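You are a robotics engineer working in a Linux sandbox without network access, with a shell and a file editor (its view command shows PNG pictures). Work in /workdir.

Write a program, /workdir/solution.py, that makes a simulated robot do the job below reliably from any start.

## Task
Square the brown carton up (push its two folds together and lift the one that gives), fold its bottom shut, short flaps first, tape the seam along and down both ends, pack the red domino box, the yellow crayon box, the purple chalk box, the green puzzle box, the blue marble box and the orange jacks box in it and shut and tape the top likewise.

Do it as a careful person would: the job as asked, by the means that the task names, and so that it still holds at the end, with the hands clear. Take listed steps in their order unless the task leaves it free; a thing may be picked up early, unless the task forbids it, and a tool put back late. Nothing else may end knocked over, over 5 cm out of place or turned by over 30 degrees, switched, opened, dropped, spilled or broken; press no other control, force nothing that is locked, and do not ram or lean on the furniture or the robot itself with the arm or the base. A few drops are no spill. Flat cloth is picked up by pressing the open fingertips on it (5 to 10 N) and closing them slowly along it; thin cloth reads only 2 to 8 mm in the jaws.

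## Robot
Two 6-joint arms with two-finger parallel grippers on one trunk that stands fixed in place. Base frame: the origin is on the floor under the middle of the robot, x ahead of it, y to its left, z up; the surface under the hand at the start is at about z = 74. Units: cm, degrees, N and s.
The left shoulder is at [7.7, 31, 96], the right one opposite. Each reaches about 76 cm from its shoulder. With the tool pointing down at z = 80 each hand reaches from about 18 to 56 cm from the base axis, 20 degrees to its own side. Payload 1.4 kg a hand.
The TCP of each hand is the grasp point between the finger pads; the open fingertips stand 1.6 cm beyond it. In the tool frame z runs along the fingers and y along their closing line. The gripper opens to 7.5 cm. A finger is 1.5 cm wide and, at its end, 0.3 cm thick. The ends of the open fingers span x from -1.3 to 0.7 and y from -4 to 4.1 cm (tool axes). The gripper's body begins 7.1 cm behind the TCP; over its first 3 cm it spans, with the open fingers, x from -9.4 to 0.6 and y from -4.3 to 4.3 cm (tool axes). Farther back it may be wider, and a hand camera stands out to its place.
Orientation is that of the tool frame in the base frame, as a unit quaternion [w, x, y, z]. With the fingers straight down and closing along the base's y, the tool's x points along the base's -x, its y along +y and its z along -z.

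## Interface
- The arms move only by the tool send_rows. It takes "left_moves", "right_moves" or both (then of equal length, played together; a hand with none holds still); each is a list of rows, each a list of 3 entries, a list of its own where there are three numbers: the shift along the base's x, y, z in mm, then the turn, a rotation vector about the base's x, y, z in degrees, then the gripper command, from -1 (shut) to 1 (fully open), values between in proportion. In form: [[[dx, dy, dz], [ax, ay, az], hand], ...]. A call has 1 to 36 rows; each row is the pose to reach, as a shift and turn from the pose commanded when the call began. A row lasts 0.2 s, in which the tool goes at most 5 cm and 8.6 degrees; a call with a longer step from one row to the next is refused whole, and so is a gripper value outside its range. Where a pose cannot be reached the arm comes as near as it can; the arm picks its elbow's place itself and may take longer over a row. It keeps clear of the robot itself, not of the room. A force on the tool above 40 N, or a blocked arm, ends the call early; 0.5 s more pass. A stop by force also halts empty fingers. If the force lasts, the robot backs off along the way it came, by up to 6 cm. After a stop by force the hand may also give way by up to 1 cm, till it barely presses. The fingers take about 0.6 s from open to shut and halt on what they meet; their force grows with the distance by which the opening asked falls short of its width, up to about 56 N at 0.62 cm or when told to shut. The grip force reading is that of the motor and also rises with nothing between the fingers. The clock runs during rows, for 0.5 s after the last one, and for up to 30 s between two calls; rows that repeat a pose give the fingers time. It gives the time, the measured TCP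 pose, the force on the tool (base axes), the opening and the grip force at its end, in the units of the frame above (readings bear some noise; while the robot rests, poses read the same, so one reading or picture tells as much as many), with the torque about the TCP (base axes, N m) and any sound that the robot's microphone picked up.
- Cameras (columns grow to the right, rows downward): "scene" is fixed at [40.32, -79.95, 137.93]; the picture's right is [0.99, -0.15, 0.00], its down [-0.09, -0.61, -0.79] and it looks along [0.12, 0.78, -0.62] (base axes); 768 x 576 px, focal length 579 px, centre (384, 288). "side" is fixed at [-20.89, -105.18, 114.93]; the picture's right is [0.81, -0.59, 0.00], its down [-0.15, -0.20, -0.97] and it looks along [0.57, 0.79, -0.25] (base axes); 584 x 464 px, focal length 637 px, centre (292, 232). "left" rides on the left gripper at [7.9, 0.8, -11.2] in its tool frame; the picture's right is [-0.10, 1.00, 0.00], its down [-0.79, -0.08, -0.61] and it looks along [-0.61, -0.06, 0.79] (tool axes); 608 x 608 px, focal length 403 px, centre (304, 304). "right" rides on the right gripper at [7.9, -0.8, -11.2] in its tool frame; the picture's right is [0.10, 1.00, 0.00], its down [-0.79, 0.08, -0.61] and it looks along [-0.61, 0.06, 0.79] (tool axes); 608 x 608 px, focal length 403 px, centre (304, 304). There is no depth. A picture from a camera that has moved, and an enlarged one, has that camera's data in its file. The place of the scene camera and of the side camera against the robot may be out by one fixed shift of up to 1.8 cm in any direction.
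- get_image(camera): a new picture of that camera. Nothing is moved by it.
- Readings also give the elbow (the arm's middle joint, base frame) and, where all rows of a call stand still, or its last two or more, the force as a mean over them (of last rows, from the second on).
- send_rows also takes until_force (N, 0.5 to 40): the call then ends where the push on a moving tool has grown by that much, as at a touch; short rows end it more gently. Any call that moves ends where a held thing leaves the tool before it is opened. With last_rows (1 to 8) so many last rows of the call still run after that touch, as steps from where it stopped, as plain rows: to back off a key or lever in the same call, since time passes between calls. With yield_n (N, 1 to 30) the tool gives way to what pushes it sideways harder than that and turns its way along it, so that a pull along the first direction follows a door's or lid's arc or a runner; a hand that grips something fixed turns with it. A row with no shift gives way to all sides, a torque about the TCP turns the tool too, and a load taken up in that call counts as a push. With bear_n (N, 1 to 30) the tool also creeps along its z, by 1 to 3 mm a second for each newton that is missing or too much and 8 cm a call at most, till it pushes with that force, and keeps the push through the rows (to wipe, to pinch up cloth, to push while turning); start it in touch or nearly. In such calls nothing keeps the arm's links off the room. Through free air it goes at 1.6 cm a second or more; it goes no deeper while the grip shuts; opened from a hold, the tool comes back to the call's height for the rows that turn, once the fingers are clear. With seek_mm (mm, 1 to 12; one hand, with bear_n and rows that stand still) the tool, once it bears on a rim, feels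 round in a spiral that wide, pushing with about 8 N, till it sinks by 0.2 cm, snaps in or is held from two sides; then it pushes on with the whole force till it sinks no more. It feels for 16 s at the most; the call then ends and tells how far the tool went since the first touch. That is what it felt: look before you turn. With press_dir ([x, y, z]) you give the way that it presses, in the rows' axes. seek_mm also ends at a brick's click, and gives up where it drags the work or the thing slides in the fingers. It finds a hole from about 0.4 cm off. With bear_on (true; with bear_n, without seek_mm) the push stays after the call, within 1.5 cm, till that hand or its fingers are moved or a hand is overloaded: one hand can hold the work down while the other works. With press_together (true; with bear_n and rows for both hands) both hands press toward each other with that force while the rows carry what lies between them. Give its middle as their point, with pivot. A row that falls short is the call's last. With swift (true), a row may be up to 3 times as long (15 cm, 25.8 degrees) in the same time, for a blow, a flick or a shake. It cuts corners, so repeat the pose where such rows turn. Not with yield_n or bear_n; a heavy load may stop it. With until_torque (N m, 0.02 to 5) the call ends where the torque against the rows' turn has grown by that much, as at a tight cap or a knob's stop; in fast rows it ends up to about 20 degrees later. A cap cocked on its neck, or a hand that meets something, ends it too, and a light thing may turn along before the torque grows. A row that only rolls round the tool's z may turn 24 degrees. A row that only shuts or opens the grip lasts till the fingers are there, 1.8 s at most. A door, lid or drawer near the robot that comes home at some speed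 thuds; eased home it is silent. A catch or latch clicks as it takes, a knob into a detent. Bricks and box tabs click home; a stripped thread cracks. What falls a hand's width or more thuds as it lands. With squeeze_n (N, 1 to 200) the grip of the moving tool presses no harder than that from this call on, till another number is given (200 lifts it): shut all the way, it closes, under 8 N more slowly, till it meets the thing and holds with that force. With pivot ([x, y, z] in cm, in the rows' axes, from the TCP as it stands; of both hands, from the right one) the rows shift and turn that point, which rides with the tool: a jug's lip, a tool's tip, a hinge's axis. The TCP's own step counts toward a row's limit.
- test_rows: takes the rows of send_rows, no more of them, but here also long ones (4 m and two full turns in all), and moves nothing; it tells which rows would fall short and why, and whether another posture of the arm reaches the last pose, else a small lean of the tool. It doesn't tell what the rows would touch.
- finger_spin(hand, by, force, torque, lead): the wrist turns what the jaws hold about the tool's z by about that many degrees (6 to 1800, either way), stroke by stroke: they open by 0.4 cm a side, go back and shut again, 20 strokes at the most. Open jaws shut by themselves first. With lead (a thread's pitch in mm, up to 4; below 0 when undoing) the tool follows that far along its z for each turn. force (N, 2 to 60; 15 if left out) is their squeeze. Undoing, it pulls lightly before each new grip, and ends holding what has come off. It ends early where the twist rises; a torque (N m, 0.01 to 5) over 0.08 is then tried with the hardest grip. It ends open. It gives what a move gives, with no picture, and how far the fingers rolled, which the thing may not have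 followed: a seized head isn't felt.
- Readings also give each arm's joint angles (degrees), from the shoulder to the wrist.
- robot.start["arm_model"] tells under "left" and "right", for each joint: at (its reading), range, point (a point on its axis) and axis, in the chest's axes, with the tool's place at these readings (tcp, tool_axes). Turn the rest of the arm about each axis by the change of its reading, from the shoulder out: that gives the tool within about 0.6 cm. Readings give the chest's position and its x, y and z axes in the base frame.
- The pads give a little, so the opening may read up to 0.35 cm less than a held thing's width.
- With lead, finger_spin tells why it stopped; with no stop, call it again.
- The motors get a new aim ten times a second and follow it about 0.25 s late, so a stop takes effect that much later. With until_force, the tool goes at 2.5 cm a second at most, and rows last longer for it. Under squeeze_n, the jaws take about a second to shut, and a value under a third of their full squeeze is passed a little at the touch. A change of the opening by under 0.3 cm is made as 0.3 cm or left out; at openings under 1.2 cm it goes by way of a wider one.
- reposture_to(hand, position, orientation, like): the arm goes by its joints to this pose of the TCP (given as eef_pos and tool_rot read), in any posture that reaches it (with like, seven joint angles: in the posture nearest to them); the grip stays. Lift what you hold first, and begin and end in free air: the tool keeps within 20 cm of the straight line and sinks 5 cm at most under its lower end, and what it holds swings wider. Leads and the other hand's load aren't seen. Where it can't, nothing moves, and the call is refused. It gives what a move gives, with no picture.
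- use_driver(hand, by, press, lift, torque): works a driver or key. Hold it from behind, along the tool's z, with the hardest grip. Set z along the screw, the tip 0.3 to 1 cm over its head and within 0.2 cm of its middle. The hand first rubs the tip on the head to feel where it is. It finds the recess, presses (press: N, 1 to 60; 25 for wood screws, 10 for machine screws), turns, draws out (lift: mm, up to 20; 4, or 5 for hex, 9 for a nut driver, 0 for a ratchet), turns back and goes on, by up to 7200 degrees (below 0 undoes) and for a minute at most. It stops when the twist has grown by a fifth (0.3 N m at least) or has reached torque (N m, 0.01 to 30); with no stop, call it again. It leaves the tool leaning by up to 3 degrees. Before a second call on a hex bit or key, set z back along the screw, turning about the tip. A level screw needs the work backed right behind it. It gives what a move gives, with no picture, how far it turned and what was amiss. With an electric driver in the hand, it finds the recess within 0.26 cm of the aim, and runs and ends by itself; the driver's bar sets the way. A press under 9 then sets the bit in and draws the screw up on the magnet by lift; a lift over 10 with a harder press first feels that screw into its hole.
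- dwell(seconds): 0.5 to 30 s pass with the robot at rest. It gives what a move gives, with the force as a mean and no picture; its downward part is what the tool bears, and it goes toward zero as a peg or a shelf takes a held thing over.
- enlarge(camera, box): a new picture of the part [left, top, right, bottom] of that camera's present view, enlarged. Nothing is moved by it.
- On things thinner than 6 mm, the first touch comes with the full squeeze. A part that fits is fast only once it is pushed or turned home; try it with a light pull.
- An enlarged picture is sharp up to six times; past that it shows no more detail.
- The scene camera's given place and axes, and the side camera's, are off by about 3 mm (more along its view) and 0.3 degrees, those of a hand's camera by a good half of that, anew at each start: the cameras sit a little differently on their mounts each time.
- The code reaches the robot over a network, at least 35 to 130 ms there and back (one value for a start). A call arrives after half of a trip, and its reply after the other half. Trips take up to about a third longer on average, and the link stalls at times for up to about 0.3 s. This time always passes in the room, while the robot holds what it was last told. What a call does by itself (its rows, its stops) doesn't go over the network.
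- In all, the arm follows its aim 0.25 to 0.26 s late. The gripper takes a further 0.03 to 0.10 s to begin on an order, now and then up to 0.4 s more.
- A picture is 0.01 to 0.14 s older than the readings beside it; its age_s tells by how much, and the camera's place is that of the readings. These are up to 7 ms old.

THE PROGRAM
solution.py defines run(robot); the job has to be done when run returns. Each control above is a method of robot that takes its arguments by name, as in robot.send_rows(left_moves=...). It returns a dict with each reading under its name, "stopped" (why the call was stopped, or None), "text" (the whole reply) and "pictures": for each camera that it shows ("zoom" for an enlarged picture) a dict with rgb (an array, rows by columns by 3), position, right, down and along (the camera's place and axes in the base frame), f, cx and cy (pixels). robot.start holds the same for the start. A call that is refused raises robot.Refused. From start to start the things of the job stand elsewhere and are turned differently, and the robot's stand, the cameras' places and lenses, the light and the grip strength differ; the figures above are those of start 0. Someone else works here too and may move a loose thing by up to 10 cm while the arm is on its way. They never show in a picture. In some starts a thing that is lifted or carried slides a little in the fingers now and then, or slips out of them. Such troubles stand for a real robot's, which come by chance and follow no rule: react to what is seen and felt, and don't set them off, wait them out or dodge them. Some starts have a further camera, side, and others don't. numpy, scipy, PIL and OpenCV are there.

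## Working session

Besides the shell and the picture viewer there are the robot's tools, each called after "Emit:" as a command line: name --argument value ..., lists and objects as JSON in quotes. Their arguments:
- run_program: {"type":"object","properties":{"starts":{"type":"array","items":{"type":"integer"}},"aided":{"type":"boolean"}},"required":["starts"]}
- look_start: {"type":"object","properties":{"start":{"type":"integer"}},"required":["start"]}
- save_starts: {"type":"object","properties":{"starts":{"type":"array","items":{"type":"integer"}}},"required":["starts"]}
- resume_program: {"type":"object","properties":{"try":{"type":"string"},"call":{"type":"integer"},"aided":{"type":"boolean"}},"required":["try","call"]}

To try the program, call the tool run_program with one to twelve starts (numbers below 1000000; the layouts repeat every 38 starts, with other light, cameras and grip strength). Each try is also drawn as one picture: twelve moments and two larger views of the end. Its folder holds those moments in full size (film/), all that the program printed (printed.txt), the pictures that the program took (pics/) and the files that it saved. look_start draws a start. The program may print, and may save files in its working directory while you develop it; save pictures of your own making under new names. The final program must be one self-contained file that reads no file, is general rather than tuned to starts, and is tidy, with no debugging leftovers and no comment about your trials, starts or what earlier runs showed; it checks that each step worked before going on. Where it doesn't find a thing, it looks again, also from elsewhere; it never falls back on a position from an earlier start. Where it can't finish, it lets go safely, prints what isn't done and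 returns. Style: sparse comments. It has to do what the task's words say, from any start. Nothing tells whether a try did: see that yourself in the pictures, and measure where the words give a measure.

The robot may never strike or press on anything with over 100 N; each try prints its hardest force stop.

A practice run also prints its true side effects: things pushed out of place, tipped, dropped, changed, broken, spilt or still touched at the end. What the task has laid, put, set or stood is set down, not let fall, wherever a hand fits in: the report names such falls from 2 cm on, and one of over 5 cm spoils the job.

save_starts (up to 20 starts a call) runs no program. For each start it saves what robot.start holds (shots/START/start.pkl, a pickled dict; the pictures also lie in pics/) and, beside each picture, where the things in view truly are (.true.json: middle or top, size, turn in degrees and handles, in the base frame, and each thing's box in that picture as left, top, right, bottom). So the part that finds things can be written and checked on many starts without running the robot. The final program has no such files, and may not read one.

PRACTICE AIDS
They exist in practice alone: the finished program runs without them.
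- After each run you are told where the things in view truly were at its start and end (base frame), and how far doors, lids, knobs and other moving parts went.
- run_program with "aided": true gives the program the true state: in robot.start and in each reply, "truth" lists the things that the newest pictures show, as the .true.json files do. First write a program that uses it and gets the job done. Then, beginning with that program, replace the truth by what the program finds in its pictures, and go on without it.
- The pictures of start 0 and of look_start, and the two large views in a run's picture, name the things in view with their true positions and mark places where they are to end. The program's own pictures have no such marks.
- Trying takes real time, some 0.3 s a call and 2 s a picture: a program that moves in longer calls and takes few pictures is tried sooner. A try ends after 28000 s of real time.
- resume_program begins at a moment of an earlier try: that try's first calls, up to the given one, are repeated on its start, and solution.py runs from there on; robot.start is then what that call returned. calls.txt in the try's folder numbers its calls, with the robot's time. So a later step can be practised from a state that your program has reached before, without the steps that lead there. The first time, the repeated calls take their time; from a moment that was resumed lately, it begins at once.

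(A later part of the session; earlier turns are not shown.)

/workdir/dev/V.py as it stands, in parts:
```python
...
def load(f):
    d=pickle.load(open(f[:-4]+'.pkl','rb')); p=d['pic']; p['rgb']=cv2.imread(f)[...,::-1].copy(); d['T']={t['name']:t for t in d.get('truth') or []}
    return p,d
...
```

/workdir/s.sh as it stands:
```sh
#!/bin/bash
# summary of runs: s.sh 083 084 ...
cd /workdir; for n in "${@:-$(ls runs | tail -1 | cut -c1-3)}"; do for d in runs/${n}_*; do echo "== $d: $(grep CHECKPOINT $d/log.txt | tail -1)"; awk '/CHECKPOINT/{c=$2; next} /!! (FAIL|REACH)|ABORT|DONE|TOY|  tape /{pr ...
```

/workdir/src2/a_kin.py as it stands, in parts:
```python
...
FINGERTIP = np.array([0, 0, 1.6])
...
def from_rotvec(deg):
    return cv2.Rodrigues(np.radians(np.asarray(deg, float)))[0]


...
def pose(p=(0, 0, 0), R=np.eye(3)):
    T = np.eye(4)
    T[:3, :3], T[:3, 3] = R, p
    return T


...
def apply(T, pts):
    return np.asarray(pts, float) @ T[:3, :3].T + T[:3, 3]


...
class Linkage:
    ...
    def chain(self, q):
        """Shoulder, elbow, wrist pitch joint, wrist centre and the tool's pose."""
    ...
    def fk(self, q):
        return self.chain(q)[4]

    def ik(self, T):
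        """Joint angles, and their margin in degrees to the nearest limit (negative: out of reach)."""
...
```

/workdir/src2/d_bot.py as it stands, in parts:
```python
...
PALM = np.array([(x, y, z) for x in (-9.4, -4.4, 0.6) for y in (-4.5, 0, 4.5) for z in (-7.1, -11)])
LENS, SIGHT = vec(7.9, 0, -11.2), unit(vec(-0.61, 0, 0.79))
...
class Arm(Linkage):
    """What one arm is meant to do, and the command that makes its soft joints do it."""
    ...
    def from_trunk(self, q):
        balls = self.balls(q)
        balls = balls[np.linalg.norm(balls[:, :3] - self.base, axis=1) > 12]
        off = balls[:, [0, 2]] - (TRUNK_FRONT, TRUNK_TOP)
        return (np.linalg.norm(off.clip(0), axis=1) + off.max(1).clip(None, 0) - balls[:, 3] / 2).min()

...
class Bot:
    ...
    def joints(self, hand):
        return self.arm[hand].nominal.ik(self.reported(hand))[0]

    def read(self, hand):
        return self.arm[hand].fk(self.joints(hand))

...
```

```bash
cd /workdir; EX='TOY\|  tape ' ./s.sh 143 | cut -c1-200
```

```text
== runs/143_start89: CHECKPOINT half call 377 t 539.1 real 511
  [half]  !! FAIL approach:1537>travel:933 row 14 (row 14: the arm would meet the robot's body; short by 0.6 cm and 5.0 degrees)
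  [half]  !! FAIL recover:2635>let_go:1427 row 1 (row 1: the arm would meet the robot's body; short by 0.4 cm and 1.0 degrees)
  [half]  !! FAIL approach:1537>travel:933 row 14 (row 14: the arm would meet the robot's body; short by 0.6 cm and 5.0 degrees)
  [half]  !! FAIL recover:2635>let_go:1427 row 1 (row 1: the arm would meet the robot's body; short by 0.4 cm and 1.0 degrees)
  [half]  !! FAIL approach:1537>travel:933 row 14 (row 14: the arm would meet the robot's body; short by 0.6 cm and 5.0 degrees)
  [half]  !! FAIL recover:2635>let_go:1427 row 1 (row 1: the arm would meet the robot's body; short by 0.7 cm and 1.0 degrees)
  [half]  !! FAIL approach:1537>travel:933 row 14 (row 14: the arm would meet the robot's body; short by 0.6 cm and 5.0 degrees)
  [half]  !! FAIL recover:2635>let_go:1427 row 1 (row 1: the arm would meet the robot's body; short by 0.6 cm and 1.0 degrees)
  [half]  !! FAIL approach:1537>travel:933 row 14 (row 14: the arm would meet the robot's body; short by 0.6 cm and 6.0 degrees)
  [half]  !! FAIL recover:2635>let_go:1427 row 1 (row 1: the arm would meet the robot's body; short by 0.7 cm and 1.0 degrees)
  [half]  !! FAIL approach:1537>travel:933 row 14 (row 14: the arm would meet the robot's body; short by 0.5 cm and 5.0 degrees)
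  [half]  !! FAIL recover:2635>let_go:1427 row 1 (row 1: the arm would meet the robot's body; short by 0.3 cm and 0.0 degrees)
  [half]  !! FAIL approach:1537>travel:933 row 14 (row 14: the arm would meet the robot's body; short by 0.5 cm and 5.0 degrees)
  [half]ABORT Failure("row 14 (row 14: the arm would meet the robot's body; short by 0.5 cm and 5.0 degrees)") [('main', 2927), ('_persisting', 2904), ('persist', 2671), ('g', 2898), 
== runs/143_start90: CHECKPOINT end call 1397 t 2094.9 real 2049
  [orange]  !! FAIL fold_and_tape:2465>fold_near_flap:2395 stopped in row 3 (left hand): the force on the tool passed its limit at 40 N (the readings are from 
  [end]DONE
== runs/143_start91: CHECKPOINT end call 1428 t 2136.4 real 2044
  [room]  !! FAIL square:1977>raise_fold:2048 the folds do not give
  [end]DONE
== runs/143_start92: CHECKPOINT end call 1458 t 2192.4 real 2103
  [upright]  !! FAIL take:1349>send:744 right hand would fall short: row 1, 2, 3, 4 (row 1: the arm would meet the robot's body; short by 0.
  [upright]  !! FAIL put:1395>travel:933 stopped in row 9 (left hand): the held thing left the tool; the commanded pose is now the measured o
  [yellow]  !! FAIL take:1329>plan:1386 the purple has moved
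  [blue]  !! FAIL approach:1537>travel:933 stopped in row 6 (right hand): the held thing left the tool; the commanded pose is now the measured 
  [end]DONE
== runs/143_start93: CHECKPOINT end call 1554 t 2375.1 real 2294
  [turned2]  !! FAIL strip:1859>up_the_wall:1852 the roller is not on the carton's wall
  [end]DONE
== runs/143_start94: CHECKPOINT end call 1358 t 2117.4 real 2034
  [red]  !! FAIL take:1329>plan:1386 the yellow has moved
  [end]DONE
== runs/143_start95: 
  []  !! FAIL calibrate:1235>travel:933 row 16 (row 16: the arm would meet the robot's body; short by 0.5 cm and 8.0 degrees)
  []  !! FAIL calibrate:1235>travel:933 row 6 (row 6: the arm would meet the robot's body; short by 2.0 cm and 6.0 degrees)
  []  !! FAIL calibrate:1235>travel:933 row 6 (row 6: the arm would meet the robot's body; short by 1.9 cm and 6.0 degrees)
  []  !! FAIL calibrate:1235>travel:933 row 6 (row 6: the arm would meet the robot's body; short by 1.8 cm and 6.0 degrees)
  []  !! FAIL calibrate:1235>travel:933 row 6 (row 6: the arm would meet the robot's body; short by 2.0 cm and 6.0 degrees)
  []  !! FAIL calibrate:1235>travel:933 row 5 (row 5: the arm would meet the robot's body; short by 2.1 cm and 6.0 degrees)
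  []  !! FAIL calibrate:1235>travel:933 row 6 (row 6: the arm would meet the robot's body; short by 2.0 cm and 6.0 degrees)
  []ABORT Failure("row 6 (row 6: the arm would meet the robot's body; short by 2.0 cm and 6.0 degrees)") [('main', 2927), ('_persisting', 2904), ('persist', 2671), ('g', 2898), ('
== runs/143_start96: CHECKPOINT stand call 253 t 408.6 real 310
  [stand]  !! FAIL push_short_flaps:2273>approach:1544 the carton has moved
  [stand]  !! FAIL fold_and_tape:2454>true_up:2174 the carton does not stay square
  [stand]  !! FAIL fold_and_tape:2454>true_up:2174 the carton does not stay square
  [stand]  !! FAIL fold_and_tape:2454>true_up:2174 the carton does not stay square
  [stand]  !! FAIL fold_and_tape:2461>fold_short_flaps:2255 a short flap is still up
  [stand]  !! FAIL fold_and_tape:2461>fold_short_flaps:2255 a short flap is still up
  [stand]  !! FAIL fold_and_tape:2454>true_up:2174 the carton does not stay square
  [stand]  !! FAIL fold_and_tape:2454>true_up:2174 the carton does not stay square
  [stand]ABORT Failure('the carton does not stay square') [('main', 2927), ('_persisting', 2904), ('persist', 2671), ('g', 2898), ('fold_and_tape', 2454), ('true_up', 2174)]
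== runs/143_start97: CHECKPOINT end call 1334 t 1974.9 real 1938
  [end]DONE
== runs/143_start98: CHECKPOINT end call 1421 t 2182.9 real 2110
  [end]DONE
```

```bash
cd /workdir && for s in 89 95; do echo == $s; grep -n "FAIL\|STOP" runs/143_start$s/log.txt | head -6 | cut -c1-220; done; tail -n +$(grep -n "CHECKPOINT half" runs/143_start89/log.txt | cut -d: -f1) runs/143_start89/log.txt | head -16 | cut -c1-200; awk '$1>=395 && $1<=440' runs/143_start89/trace.txt | cut -c1-170; echo; head -30 runs/143_start95/trace.txt | cut -c1-150
```

```text
== 89
33:  !! STOP clamp:1629>approach:1537 row 14 (row 14: the arm would meet the robot's body; short by 0.6 cm and 5.0 degrees)
34:  !! FAIL approach:1537>travel:933 row 14 (row 14: the arm would meet the robot's body; short by 0.6 cm and 5.0 degrees)
35:  !! STOP recover:2635>let_go:1427 row 1 (row 1: the arm would meet the robot's body; short by 0.4 cm and 1.0 degrees)
36:  !! FAIL recover:2635>let_go:1427 row 1 (row 1: the arm would meet the robot's body; short by 0.4 cm and 1.0 degrees)
38:  !! STOP clamp:1629>approach:1537 row 14 (row 14: the arm would meet the robot's body; short by 0.6 cm and 5.0 degrees)
39:  !! FAIL approach:1537>travel:933 row 14 (row 14: the arm would meet the robot's body; short by 0.6 cm and 5.0 degrees)
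== 95
2:  !! STOP g:2898>calibrate:1235 row 16 (row 16: the arm would meet the robot's body; short by 0.5 cm and 8.0 degrees)
3:  !! FAIL calibrate:1235>travel:933 row 16 (row 16: the arm would meet the robot's body; short by 0.5 cm and 8.0 degrees)
5:  !! STOP g:2898>calibrate:1235 row 6 (row 6: the arm would meet the robot's body; short by 2.0 cm and 6.0 degrees)
6:  !! FAIL calibrate:1235>travel:933 row 6 (row 6: the arm would meet the robot's body; short by 2.0 cm and 6.0 degrees)
8:  !! STOP g:2898>calibrate:1235 row 6 (row 6: the arm would meet the robot's body; short by 1.9 cm and 6.0 degrees)
9:  !! FAIL calibrate:1235>travel:933 row 6 (row 6: the arm would meet the robot's body; short by 1.9 cm and 6.0 degrees)
CHECKPOINT half call 377 t 539.1 real 511
  see slide:1665>clamp:1643 (43.0,-13.0,-44)->(43.2,-12.7,-46) r-90 w90 n377 sh0.81 sc0.33 v1 | [37.9, -18.2, 86.1] yaw -46.0 tilt 90 wall 90.6 bbf=90 fbf=90 lbf=90 rbf=90
  see slide:1665>clamp:1643 (43.0,-13.0,46)->(42.6,-13.2,40) r-90 w90 n849 sh0.71 sc0.50 v3 | [47.7, -19.3, 86.1] yaw 40.0 tilt 90 wall 90.6 bbf=90 fbf=90 lbf=90 rbf=90
  !! STOP clamp:1629>approach:1537 row 14 (row 14: the arm would meet the robot's body; short by 0.6 cm and 5.0 degrees)
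  !! FAIL approach:1537>travel:933 row 14 (row 14: the arm would meet the robot's body; short by 0.6 cm and 5.0 degrees)
  !! STOP recover:2635>let_go:1427 row 1 (row 1: the arm would meet the robot's body; short by 0.4 cm and 1.0 degrees)
  !! FAIL recover:2635>let_go:1427 row 1 (row 1: the arm would meet the robot's body; short by 0.4 cm and 1.0 degrees)
  see g:2898>recover:2645 (42.6,-13.2,40)->(42.6,-13.1,40) r-90 w90 n857 sh0.70 sc0.48 v3 | [47.7, -19.3, 86.1] yaw 40.0 tilt 90 wall 90.6 bbf=90 fbf=90 lbf=90 rbf=90
  !! STOP clamp:1629>approach:1537 row 14 (row 14: the arm would meet the robot's body; short by 0.6 cm and 5.0 degrees)
  !! FAIL approach:1537>travel:933 row 14 (row 14: the arm would meet the robot's body; short by 0.6 cm and 5.0 degrees)
  !! STOP recover:2635>let_go:1427 row 1 (row 1: the arm would meet the robot's body; short by 0.4 cm and 1.0 degrees)
  !! FAIL recover:2635>let_go:1427 row 1 (row 1: the arm would meet the robot's body; short by 0.4 cm and 1.0 degrees)
  see g:2898>recover:2645 (42.6,-13.1,40)->(42.6,-13.1,40) r-90 w90 n856 sh0.72 sc0.50 v3 | [47.7, -19.3, 86.1] yaw 40.0 tilt 90 wall 90.6 bbf=90 fbf=90 lbf=90 rbf=90
  !! STOP clamp:1629>approach:1537 row 14 (row 14: the arm would meet the robot's body; short by 0.6 cm and 5.0 degrees)
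  !! FAIL approach:1537>travel:933 row 14 (row 14: the arm would meet the robot's body; short by 0.6 cm and 5.0 degrees)
  !! STOP recover:2635>let_go:1427 row 1 (row 1: the arm would meet the robot's body; short by 0.7 cm and 1.0 degrees)
395 slide:1665>clamp:1642 l [32.8 -3.4 90.9] e[-0.1 -0.2  0.4] r1 w0.0 r [ 57.8 -23.4  88.7] e[ 4.5 -0.4 -1.8] r11 w0.0
396 stand_back:960>travel:933 l [ 15.   46.7 100.6] e[ 0.2 -0.3  0.3] r1 w0.0
397 stand_back:960>travel:933 r [ 35.7 -23.2  99.9] e[-0.2 -0.2  0.3] r0 w0.0
399 shut:869>jaws:864 l [ 15.   46.8 100.6] e[ 0.2 -0.3  0.3] r1 w0.0 r [ 36.1 -23.1  99.9] e[ 0.1 -0.1  0.2] r0 w0.0
400 approach:1537>travel:933 l [51.  -5.2 90.9] e[-0.1  0.   0.4] r1 w0.0
401 approach:1537>travel:933 r [ 35.3 -20.1  90.5] e[-0.   0.1  0. ] r1 w0.0
407 slide:1665>clamp:1630 l [50.3 -5.6 85.3] e[ 0.   0.4 -0.2] r1 w0.0 r [ 36.  -19.6  85.3] e[-0.1 -0.  -0.2] r1 w0.0
408 clamp:1631>settle:838 l [50.3 -5.8 85.3] e[-0.   0.1 -0.2] r0 w0.0 r [ 36.  -19.5  85.5] e[-0.1  0.1  0. ] r0 w0.0
409 clamp:1631>settle:838 l [50.3 -6.1 85.3] e[-0.1 -0.1 -0.2] r0 w0.0
410 clamp:1631>settle:838 l [50.3 -6.1 85.3] e[-0.1 -0.1 -0.1] r0 w0.0
411 slide:1665>clamp:1632 l [48.7 -7.1 84.4] e[-0.5 -0.1 -1.1] r1 w0.0 p[-4. -4. -0.] r [ 38.1 -18.5  86.2] e[ 0.9 -0.   0.7] r2 w0.0 p[ 4.  4. -0.]
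412 slide:1665>clamp:1639 l [45.5 -5.5 84.4] e[-1.3  0.5 -1.9] r4 w0.0 p[-3. -5. -0.] r [ 40.5 -20.2  86.5] e[ 1.  -0.5  0.2] r3 w0.0 p[ 3.  5. -0.]
413 slide:1665>clamp:1639 l [43.4 -5.2 85.1] e[-1.   0.2 -1.2] r2 w0.0 p[-1. -6. -0.] r [ 42.4 -20.8  86.3] e[ 0.6 -0.2 -0. ] r2 w0.0 p[ 1.  6. -0.]
414 slide:1665>clamp:1639 l [41.4 -5.3 85.6] e[-0.5 -0.  -0.7] r1 w0.0 p[ 1. -6. -0.] r [ 44.5 -20.7  86.2] e[ 0.2 -0.1 -0.1] r1 w0.0 p[-1.  6. -0.]
415 slide:1665>clamp:1639 l [39.2 -6.1 85.9] e[-0.2 -0.2 -0.4] r1 w0.0 p[ 3. -5. -0.] r [ 46.8 -19.9  86.3] e[ 0.1  0.  -0. ] r1 w0.0 p[-3.  5. -0.]
416 slide:1665>clamp:1639 l [38.2 -6.5 85.7] e[-0.1  0.2 -0.6] r1 w0.0 p[ 3. -5. -0.] r [ 47.5 -19.3  86.5] e[-0.2 -0.1  0.2] r0 w0.0 p[-3.  5. -0.]
417 slide:1665>clamp:1639 l [37.8 -7.1 85.8] e[ 0.   0.2 -0.5] r0 w0.0 p[ 4. -4. -0.] r [ 48.7 -18.7  86.5] e[ 0.3 -0.1  0.2] r1 w0.0 p[-4.  4. -0.]
418 slide:1665>clamp:1639 l [37.4 -7.3 85.7] e[ 0.2  0.3 -0.6] r1 w0.0 p[ 4. -4. -0.] r [ 48.6 -18.6  86.5] e[ 0.3 -0.3  0.2] r1 w0.0 p[-4.  4. -0.]
419 slide:1665>clamp:1641 l [36.8 -7.2 85.4] e[-0.  -0.1 -0.1] r0 w0.0 r [ 48.9 -19.1  85.8] e[-0.1 -0.3  0.4] r1 w0.0
420 slide:1665>clamp:1642 l [35.  -5.7 90.7] e[-0.  -0.4  0.2] r1 w0.0 r [ 56.7 -20.5  89.8] e[ 5.9  0.1 -0.7] r14 w0.0
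421 stand_back:960>travel:933 l [ 19.   44.2 100.5] e[0.2 0.2 0.2] r1 w0.0
422 stand_back:960>travel:933 r [ 35.8 -23.1  99.7] e[-0.1 -0.1  0.1] r1 w0.0
424 glance:1133>travel:933 l [ 31.9  -0.7 105.2] e[-0.4  0.1 -0.2] r2 w0.0
427 glance:1133>travel:933 r [ 31.1 -24.1 105.4] e[-0.1  0.1  0. ] r0 w0.0
430 shut:869>jaws:864 l [ 31.9  -0.7 105.3] e[-0.4  0.  -0.2] r2 w0.0 r [ 31.1 -24.1 105.4] e[-0.1  0.1 -0. ] r1 w0.0
431 approach:1537>travel:933 l [53.9 -3.5 89.9] e[ 0.2  0.5 -0.6] r1 w0.0
432 approach:1537>travel:933 r [ 23.7 -26.2  93.4] e[0. 0. 0.] r0 w0.0
433 let_go:1424>jaws:864 l [53.9 -3.5 89.8] e[ 0.2  0.5 -0.6] r1 w0.0
434 recover:2635>let_go:1427 l [54.  -3.4 89.7] e[ 0.1  0.1 -0.1] r0 w0.0
435 let_go:1424>jaws:864 r [ 23.8 -26.2  93.4] e[0.1 0.1 0. ] r1 w0.0
436 recover:2635>let_go:1427 r [ 23.7 -26.2  93.5] e[0. 0. 0.] r0 w0.0
437 stand_back:960>travel:933 l [ 18.8  44.1 100.5] e[0.1 0.1 0.2] r0 w0.0
439 glance:1133>travel:933 l [ 32.4  -1.1 105.4] e[ 0.4 -0.2 -0.1] r1 w0.0

1 shut:869>jaws:864 l [30.3 14.4 98.1] e[0. 0. 0.] r0 w0.0 r [ 35.2 -17.9  93.6] e[ 0. -0.  0.] r0 w0.0
2 stand_back:960>travel:933 r [ 10.7 -48.5 100.6] e[-0.3  0.1  0.2] r1 w0.0
4 stand_back:960>travel:933 r [ 10.7 -48.5 100.6] e[-0.3  0.1  0.2] r1 w0.0
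7 calibrate:1235>travel:933 l [ 37.4 -10.9  89. ] e[0.2 0.1 0.1] r1 w0.0
10 calibrate:1235>travel:933 l [41.7 -7.4 90.8] e[-0.4  0.2 -0.2] r1 w0.0
13 calibrate:1235>travel:933 l [ 27.5 -14.6  89.5] e[-0.1  0.1  0.1] r1 w0.0
16 calibrate:1235>travel:933 l [ 28.3  -9.  102.3] e[-0.2  0.  -0.3] r1 w0.0
19 calibrate:1235>travel:933 l [ 23.7  -7.8 102.9] e[ 0.2 -0.   0.4] r1 w0.0
22 calibrate:1235>travel:933 l [34.1 -6.9 88.1] e[-0.1  0.3 -0.6] r1 w0.0
25 calibrate:1235>travel:933 l [43.7 -6.2 96.2] e[0.  0.2 0.2] r0 w0.0
28 calibrate:1235>travel:933 l [24.1 -2.8 92.3] e[ 0.1 -0.   0.1] r0 w0.0
31 calibrate:1235>travel:933 r [ 41.1 -25.9  88.3] e[-0.2  0.2 -0.3] r1 w0.0
34 calibrate:1235>travel:933 r [ 25.4 -36.8  92.8] e[0.1 0.2 0.1] r0 w0.0
37 calibrate:1235>travel:933 r [ 30.4 -20.4  99.5] e[-0.1 -0.3 -0.1] r1 w0.0
40 calibrate:1235>travel:933 r [ 23.7 -26.8  92. ] e[0. 0. 0.] r0 w0.0
41 let_go:1424>jaws:864 l [23.9 -2.8 92.2] e[-0.1  0.   0. ] r0 w0.0
42 recover:2635>let_go:1427 l [23.9 -2.8 92.3] e[-0. -0.  0.] r0 w0.0
43 let_go:1424>jaws:864 r [ 23.7 -26.7  92. ] e[0.  0.1 0. ] r0 w0.0
44 recover:2635>let_go:1427 r [ 23.7 -26.9  91.5] e[-0.1 -0.2 -0.4] r2 w0.0
45 shut:869>jaws:864 l [23.9 -2.8 92.3] e[0. 0. 0.] r0 w0.0 r [ 23.7 -26.9  91.5] e[0. 0. 0.] r0 w0.0
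48 stand_back:960>travel:933 r [ 24.6 -25.2 100.2] e[-0.  -0.2 -0.2] r1 w0.0
52 calibrate:1235>travel:933 l [ 37.4 -10.8  88.3] e[ 0.1  0.1 -0.6] r1 w0.0
55 calibrate:1235>travel:933 l [42.2 -7.6 91.2] e[ 0.  -0.1  0.3] r1 w0.0
58 calibrate:1235>travel:933 l [ 35.4 -10.   89.2] e[-0.2 -0.  -0. ] r0 w0.0
61 calibrate:1235>travel:933 l [ 23.3  -4.1 101.8] e[0.1 0.1 0.5] r1 w0.0
64 calibrate:1235>travel:933 l [44.  -6.3 96.1] e[0.2 0.1 0.1] r1 w0.0
67 calibrate:1235>travel:933 l [ 25.  -10.   97.3] e[-0.1 -0.   0.2] r0 w0.0
70 calibrate:1235>travel:933 l [23.6 -2.7 92.1] e[-0.4  0.  -0.1] r0 w0.0
73 calibrate:1235>travel:933 l [38.5 -5.1 91.1] e[0.2 0.1 0. ] r0 w0.0
76 calibrate:1235>travel:933 r [ 41.  -26.   88.5] e[-0.3  0.  -0.1] r1 w0.0
```

View /workdir/runs/143_start95/film.png

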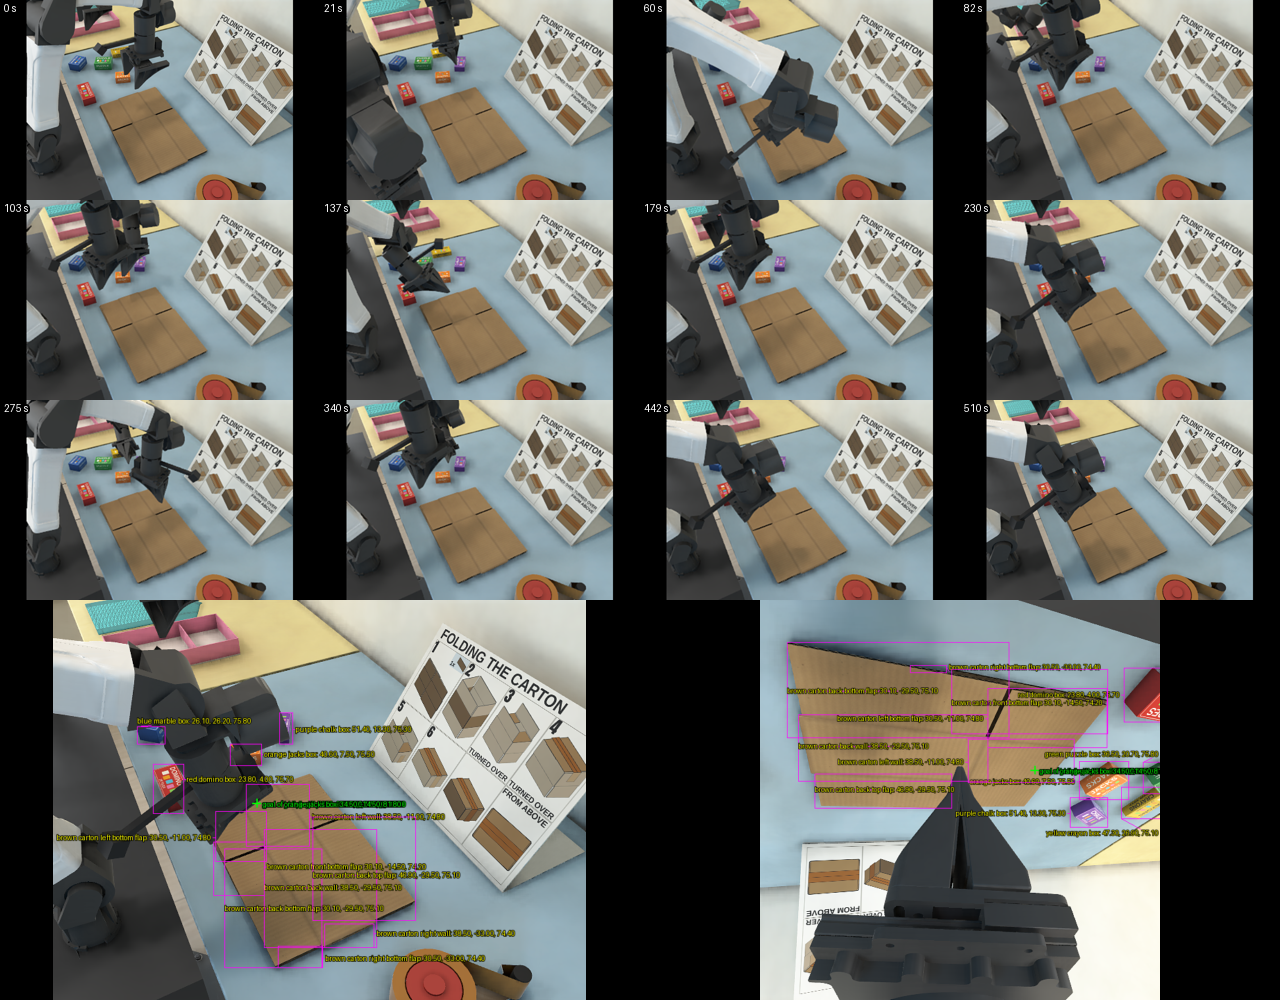

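```bash
cd /workdir && cat > /tmp/a.py <<'E'
exec(open('dev/V.py').read())
import re
def recs(d):
    f=open(d+'/joints.pk','rb')
    while True:
        try: yield pickle.load(f)
        except EOFError: return
def parts(arm,q):
    sh,el,pi,wr,T=arm.chain(q)
    seg=lambda p,a,b: np.linalg.norm(p-(a+np.clip((p-a)@(b-a)/((b-a)@(b-a)),0,1)*(b-a)))
    lens=apply(T,LENS); palm=apply(T,PALM); tip=apply(T,FINGERTIP)
    return dict(lens=lens,l_up=seg(lens,sh,el),l_base=seg(lens,arm.base,arm.base-9*Z),l_fore=seg(lens,el,pi),p_up=min(seg(p,sh,el) for p in palm),p_base=min(seg(p,arm.base,arm.base-9*Z) for p in palm),trunk=arm.from_trunk(q))
for d,ns in (('runs/143_start89',(432,)),('runs/143_start95',(40,))):
    last=None
    for n,name,k,st in recs(d):
        if n in ns:
            arm=Arm('right'); arm.opening=0; q0=st['right'][0]; S=arm.fk(q0)
            print(d,n,'ended',st['right'][1].round(0),parts(arm,st['right'][1]))
            for i,r in enumerate(k['right_moves']):
                T=pose(S[:3,3]+np.array(r[0])/10,from_rotvec(r[1])@S[:3,:3]); q=arm.ik(T)[0]
                if i>9: print(i+1,q.round(0),{a:np.round(b,1) for a,b in parts(arm,q).items()})
E
python /tmp/a.py | sed 's/np.float64//g; s/array//g' | cut -c1-220; grep -h "robot's body" runs/1[234]*/log.txt | grep STOP | cut -c1-140 | sort | uniq -c | sort -rn | head -20
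```

```text
runs/143_start89 432 ended [-32.  -7. 132.  68.  49. -15.] {'lens': ([ 13.09, -33.04, 102.51]), 'l_up': (6.437017497915981), 'l_base': (10.093050050910888), 'l_fore': (15.125155444059224), 'p_up': (12.607030588678695), '
11 [-25.  -7. 126.  68.  53. -17.] {'lens': ([ 14.7, -33.6, 103.3]), 'l_up': (8.3), 'l_base': (11.9), 'l_fore': (15.4), 'p_up': (15.2), 'p_base': (17.2), 'trunk': (8.6)}
12 [-29.  -7. 129.  68.  51. -15.] {'lens': ([ 14. , -33.3, 102.8]), 'l_up': (7.4), 'l_base': (11.0), 'l_fore': (15.3), 'p_up': (13.9), 'p_base': (15.9), 'trunk': (7.8)}
13 [-32.  -6. 132.  68.  48. -14.] {'lens': ([ 13.3, -32.9, 102.5]), 'l_up': (6.5), 'l_base': (10.1), 'l_fore': (15.1), 'p_up': (12.7), 'p_base': (14.7), 'trunk': (7.1)}
14 [-35.  -6. 135.  67.  46. -12.] {'lens': ([ 12.6, -32.4, 102.2]), 'l_up': (5.7), 'l_base': (9.4), 'l_fore': (15.0), 'p_up': (11.6), 'p_base': (13.5), 'trunk': (6.5)}
15 [-39.  -6. 138.  67.  44. -11.] {'lens': ([ 12.1, -31.9, 102. ]), 'l_up': (5.1), 'l_base': (8.7), 'l_fore': (14.9), 'p_up': (10.5), 'p_base': (12.3), 'trunk': (6.1)}
16 [-42.  -5. 141.  66.  41. -10.] {'lens': ([ 11.6, -31.3, 101.8]), 'l_up': (4.5), 'l_base': (8.2), 'l_fore': (14.7), 'p_up': (9.5), 'p_base': (11.1), 'trunk': (5.9)}
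17 [-45.  -5. 144.  66.  39.  -8.] {'lens': ([ 11.2, -30.8, 101.8]), 'l_up': (4.1), 'l_base': (7.8), 'l_fore': (14.5), 'p_up': (8.2), 'p_base': (10.0), 'trunk': (5.2)}
18 [-49.  -4. 147.  65.  37.  -7.] {'lens': ([ 10.9, -30.2, 101.8]), 'l_up': (4.0), 'l_base': (7.6), 'l_fore': (14.3), 'p_up': (7.0), 'p_base': (9.0), 'trunk': (4.2)}
19 [-40.  -2. 145.  52.  34.   7.] {'lens': ([ 14.4, -30.2, 100.7]), 'l_up': (7.1), 'l_base': (9.6), 'l_fore': (14.5), 'p_up': (10.3), 'p_base': (12.2), 'trunk': (5.3)}
20 [-33.  -0. 144.  39.  32.  20.] {'lens': ([ 17.5, -29.2, 100. ]), 'l_up': (10.0), 'l_base': (12.2), 'l_fore': (14.1), 'p_up': (12.8), 'p_base': (14.6), 'trunk': (6.0)}
21 [-25.   2. 144.  26.  30.  33.] {'lens': ([ 20.3, -27.8,  99.8]), 'l_up': (12.7), 'l_base': (14.9), 'l_fore': (13.3), 'p_up': (15.4), 'p_base': (17.1), 'trunk': (8.0)}
22 [-25.   2. 144.  26.  30.  33.] {'lens': ([ 20.3, -27.8,  99.8]), 'l_up': (12.7), 'l_base': (14.9), 'l_fore': (13.3), 'p_up': (15.4), 'p_base': (17.1), 'trunk': (8.0)}
23 [-25.   2. 144.  26.  30.  33.] {'lens': ([ 20.3, -27.8,  99.8]), 'l_up': (12.7), 'l_base': (14.9), 'l_fore': (13.3), 'p_up': (15.4), 'p_base': (17.1), 'trunk': (8.0)}
24 [-25.   2. 144.  26.  30.  33.] {'lens': ([ 20.3, -27.8,  99.8]), 'l_up': (12.7), 'l_base': (14.9), 'l_fore': (13.3), 'p_up': (15.4), 'p_base': (17.1), 'trunk': (8.0)}
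runs/143_start95 40 ended [  8. -31. 137.  55.  86.  -9.] {'lens': ([ 12.58, -30.59, 101.36]), 'l_up': (6.727088346711463), 'l_base': (8.50484624881063), 'l_fore': (16.589222550393778), 'p_up': (13.154502700914254), 'p_b
11 [ 19. -23. 129.  60.  94. -19.] {'lens': ([ 15.5, -31.4, 104.2]), 'l_up': (10.2), 'l_base': (12.6), 'l_fore': (15.9), 'p_up': (14.0), 'p_base': (15.9), 'trunk': (8.7)}
12 [ 16. -25. 132.  58.  92. -16.] {'lens': ([ 14.6, -31.3, 103.3]), 'l_up': (9.2), 'l_base': (11.3), 'l_fore': (16.2), 'p_up': (13.7), 'p_base': (15.6), 'trunk': (8.1)}
13 [ 13. -28. 134.  56.  89. -13.] {'lens': ([ 13.7, -31.1, 102.4]), 'l_up': (8.2), 'l_base': (10.1), 'l_fore': (16.4), 'p_up': (13.5), 'p_base': (15.3), 'trunk': (7.5)}
14 [ 10. -30. 136.  55.  86. -11.] {'lens': ([ 13. , -30.8, 101.6]), 'l_up': (7.2), 'l_base': (9.0), 'l_fore': (16.6), 'p_up': (13.3), 'p_base': (15.1), 'trunk': (7.1)}
15 [  7. -32. 139.  53.  84.  -8.] {'lens': ([ 12.3, -30.3, 100.8]), 'l_up': (6.2), 'l_base': (7.9), 'l_fore': (16.7), 'p_up': (12.9), 'p_base': (14.8), 'trunk': (6.7)}
16 [  4. -35. 141.  52.  81.  -5.] {'lens': ([ 11.7, -29.9, 100. ]), 'l_up': (5.4), 'l_base': (7.0), 'l_fore': (16.9), 'p_up': (12.4), 'p_base': (14.2), 'trunk': (6.5)}
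17 [  1. -37. 143.  50.  79.  -2.] {'lens': ([ 11.3, -29.3,  99.3]), 'l_up': (4.7), 'l_base': (6.3), 'l_fore': (16.9), 'p_up': (11.8), 'p_base': (13.5), 'trunk': (6.3)}
18 [  1. -37. 143.  50.  79.  -2.] {'lens': ([ 11.3, -29.3,  99.3]), 'l_up': (4.7), 'l_base': (6.3), 'l_fore': (16.9), 'p_up': (11.8), 'p_base': (13.5), 'trunk': (6.3)}
19 [  1. -37. 143.  50.  79.  -2.] {'lens': ([ 11.3, -29.3,  99.3]), 'l_up': (4.7), 'l_base': (6.3), 'l_fore': (16.9), 'p_up': (11.8), 'p_base': (13.5), 'trunk': (6.3)}
20 [  1. -37. 143.  50.  79.  -2.] {'lens': ([ 11.3, -29.3,  99.3]), 'l_up': (4.7), 'l_base': (6.3), 'l_fore': (16.9), 'p_up': (11.8), 'p_base': (13.5), 'trunk': (6.3)}
      4   !! STOP clamp:1629>approach:1537 row 14 (row 14: the arm would meet the robot's body; short by 0.6 cm and 5.0 degrees)
      3   !! STOP g:2898>calibrate:1235 row 6 (row 6: the arm would meet the robot's body; short by 2.0 cm and 6.0 degrees)
      2   !! STOP recover:2635>let_go:1427 row 1 (row 1: the arm would meet the robot's body; short by 0.7 cm and 1.0 degrees)
      2   !! STOP recover:2635>let_go:1427 row 1 (row 1: the arm would meet the robot's body; short by 0.4 cm and 1.0 degrees)
      2   !! STOP clamp:1629>approach:1537 row 14 (row 14: the arm would meet the robot's body; short by 0.5 cm and 5.0 degrees)
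      1   !! STOP recover:2635>let_go:1427 row 1 (row 1: the arm would meet the robot's body; short by 0.6 cm and 1.0 degrees)
      1   !! STOP recover:2635>let_go:1427 row 1 (row 1: the arm would meet the robot's body; short by 0.3 cm and 0.0 degrees)
      1   !! STOP g:2898>calibrate:1235 row 6 (row 6: the arm would meet the robot's body; short by 1.9 cm and 6.0 degrees)
      1   !! STOP g:2898>calibrate:1235 row 6 (row 6: the arm would meet the robot's body; short by 1.8 cm and 6.0 degrees)
      1   !! STOP g:2898>calibrate:1235 row 5 (row 5: the arm would meet the robot's body; short by 2.1 cm and 6.0 degrees)
      1   !! STOP g:2898>calibrate:1235 row 16 (row 16: the arm would meet the robot's body; short by 0.5 cm and 8.0 degrees)
      1   !! STOP clamp:1629>approach:1537 row 14 (row 14: the arm would meet the robot's body; short by 0.6 cm and 6.0 degrees)
```

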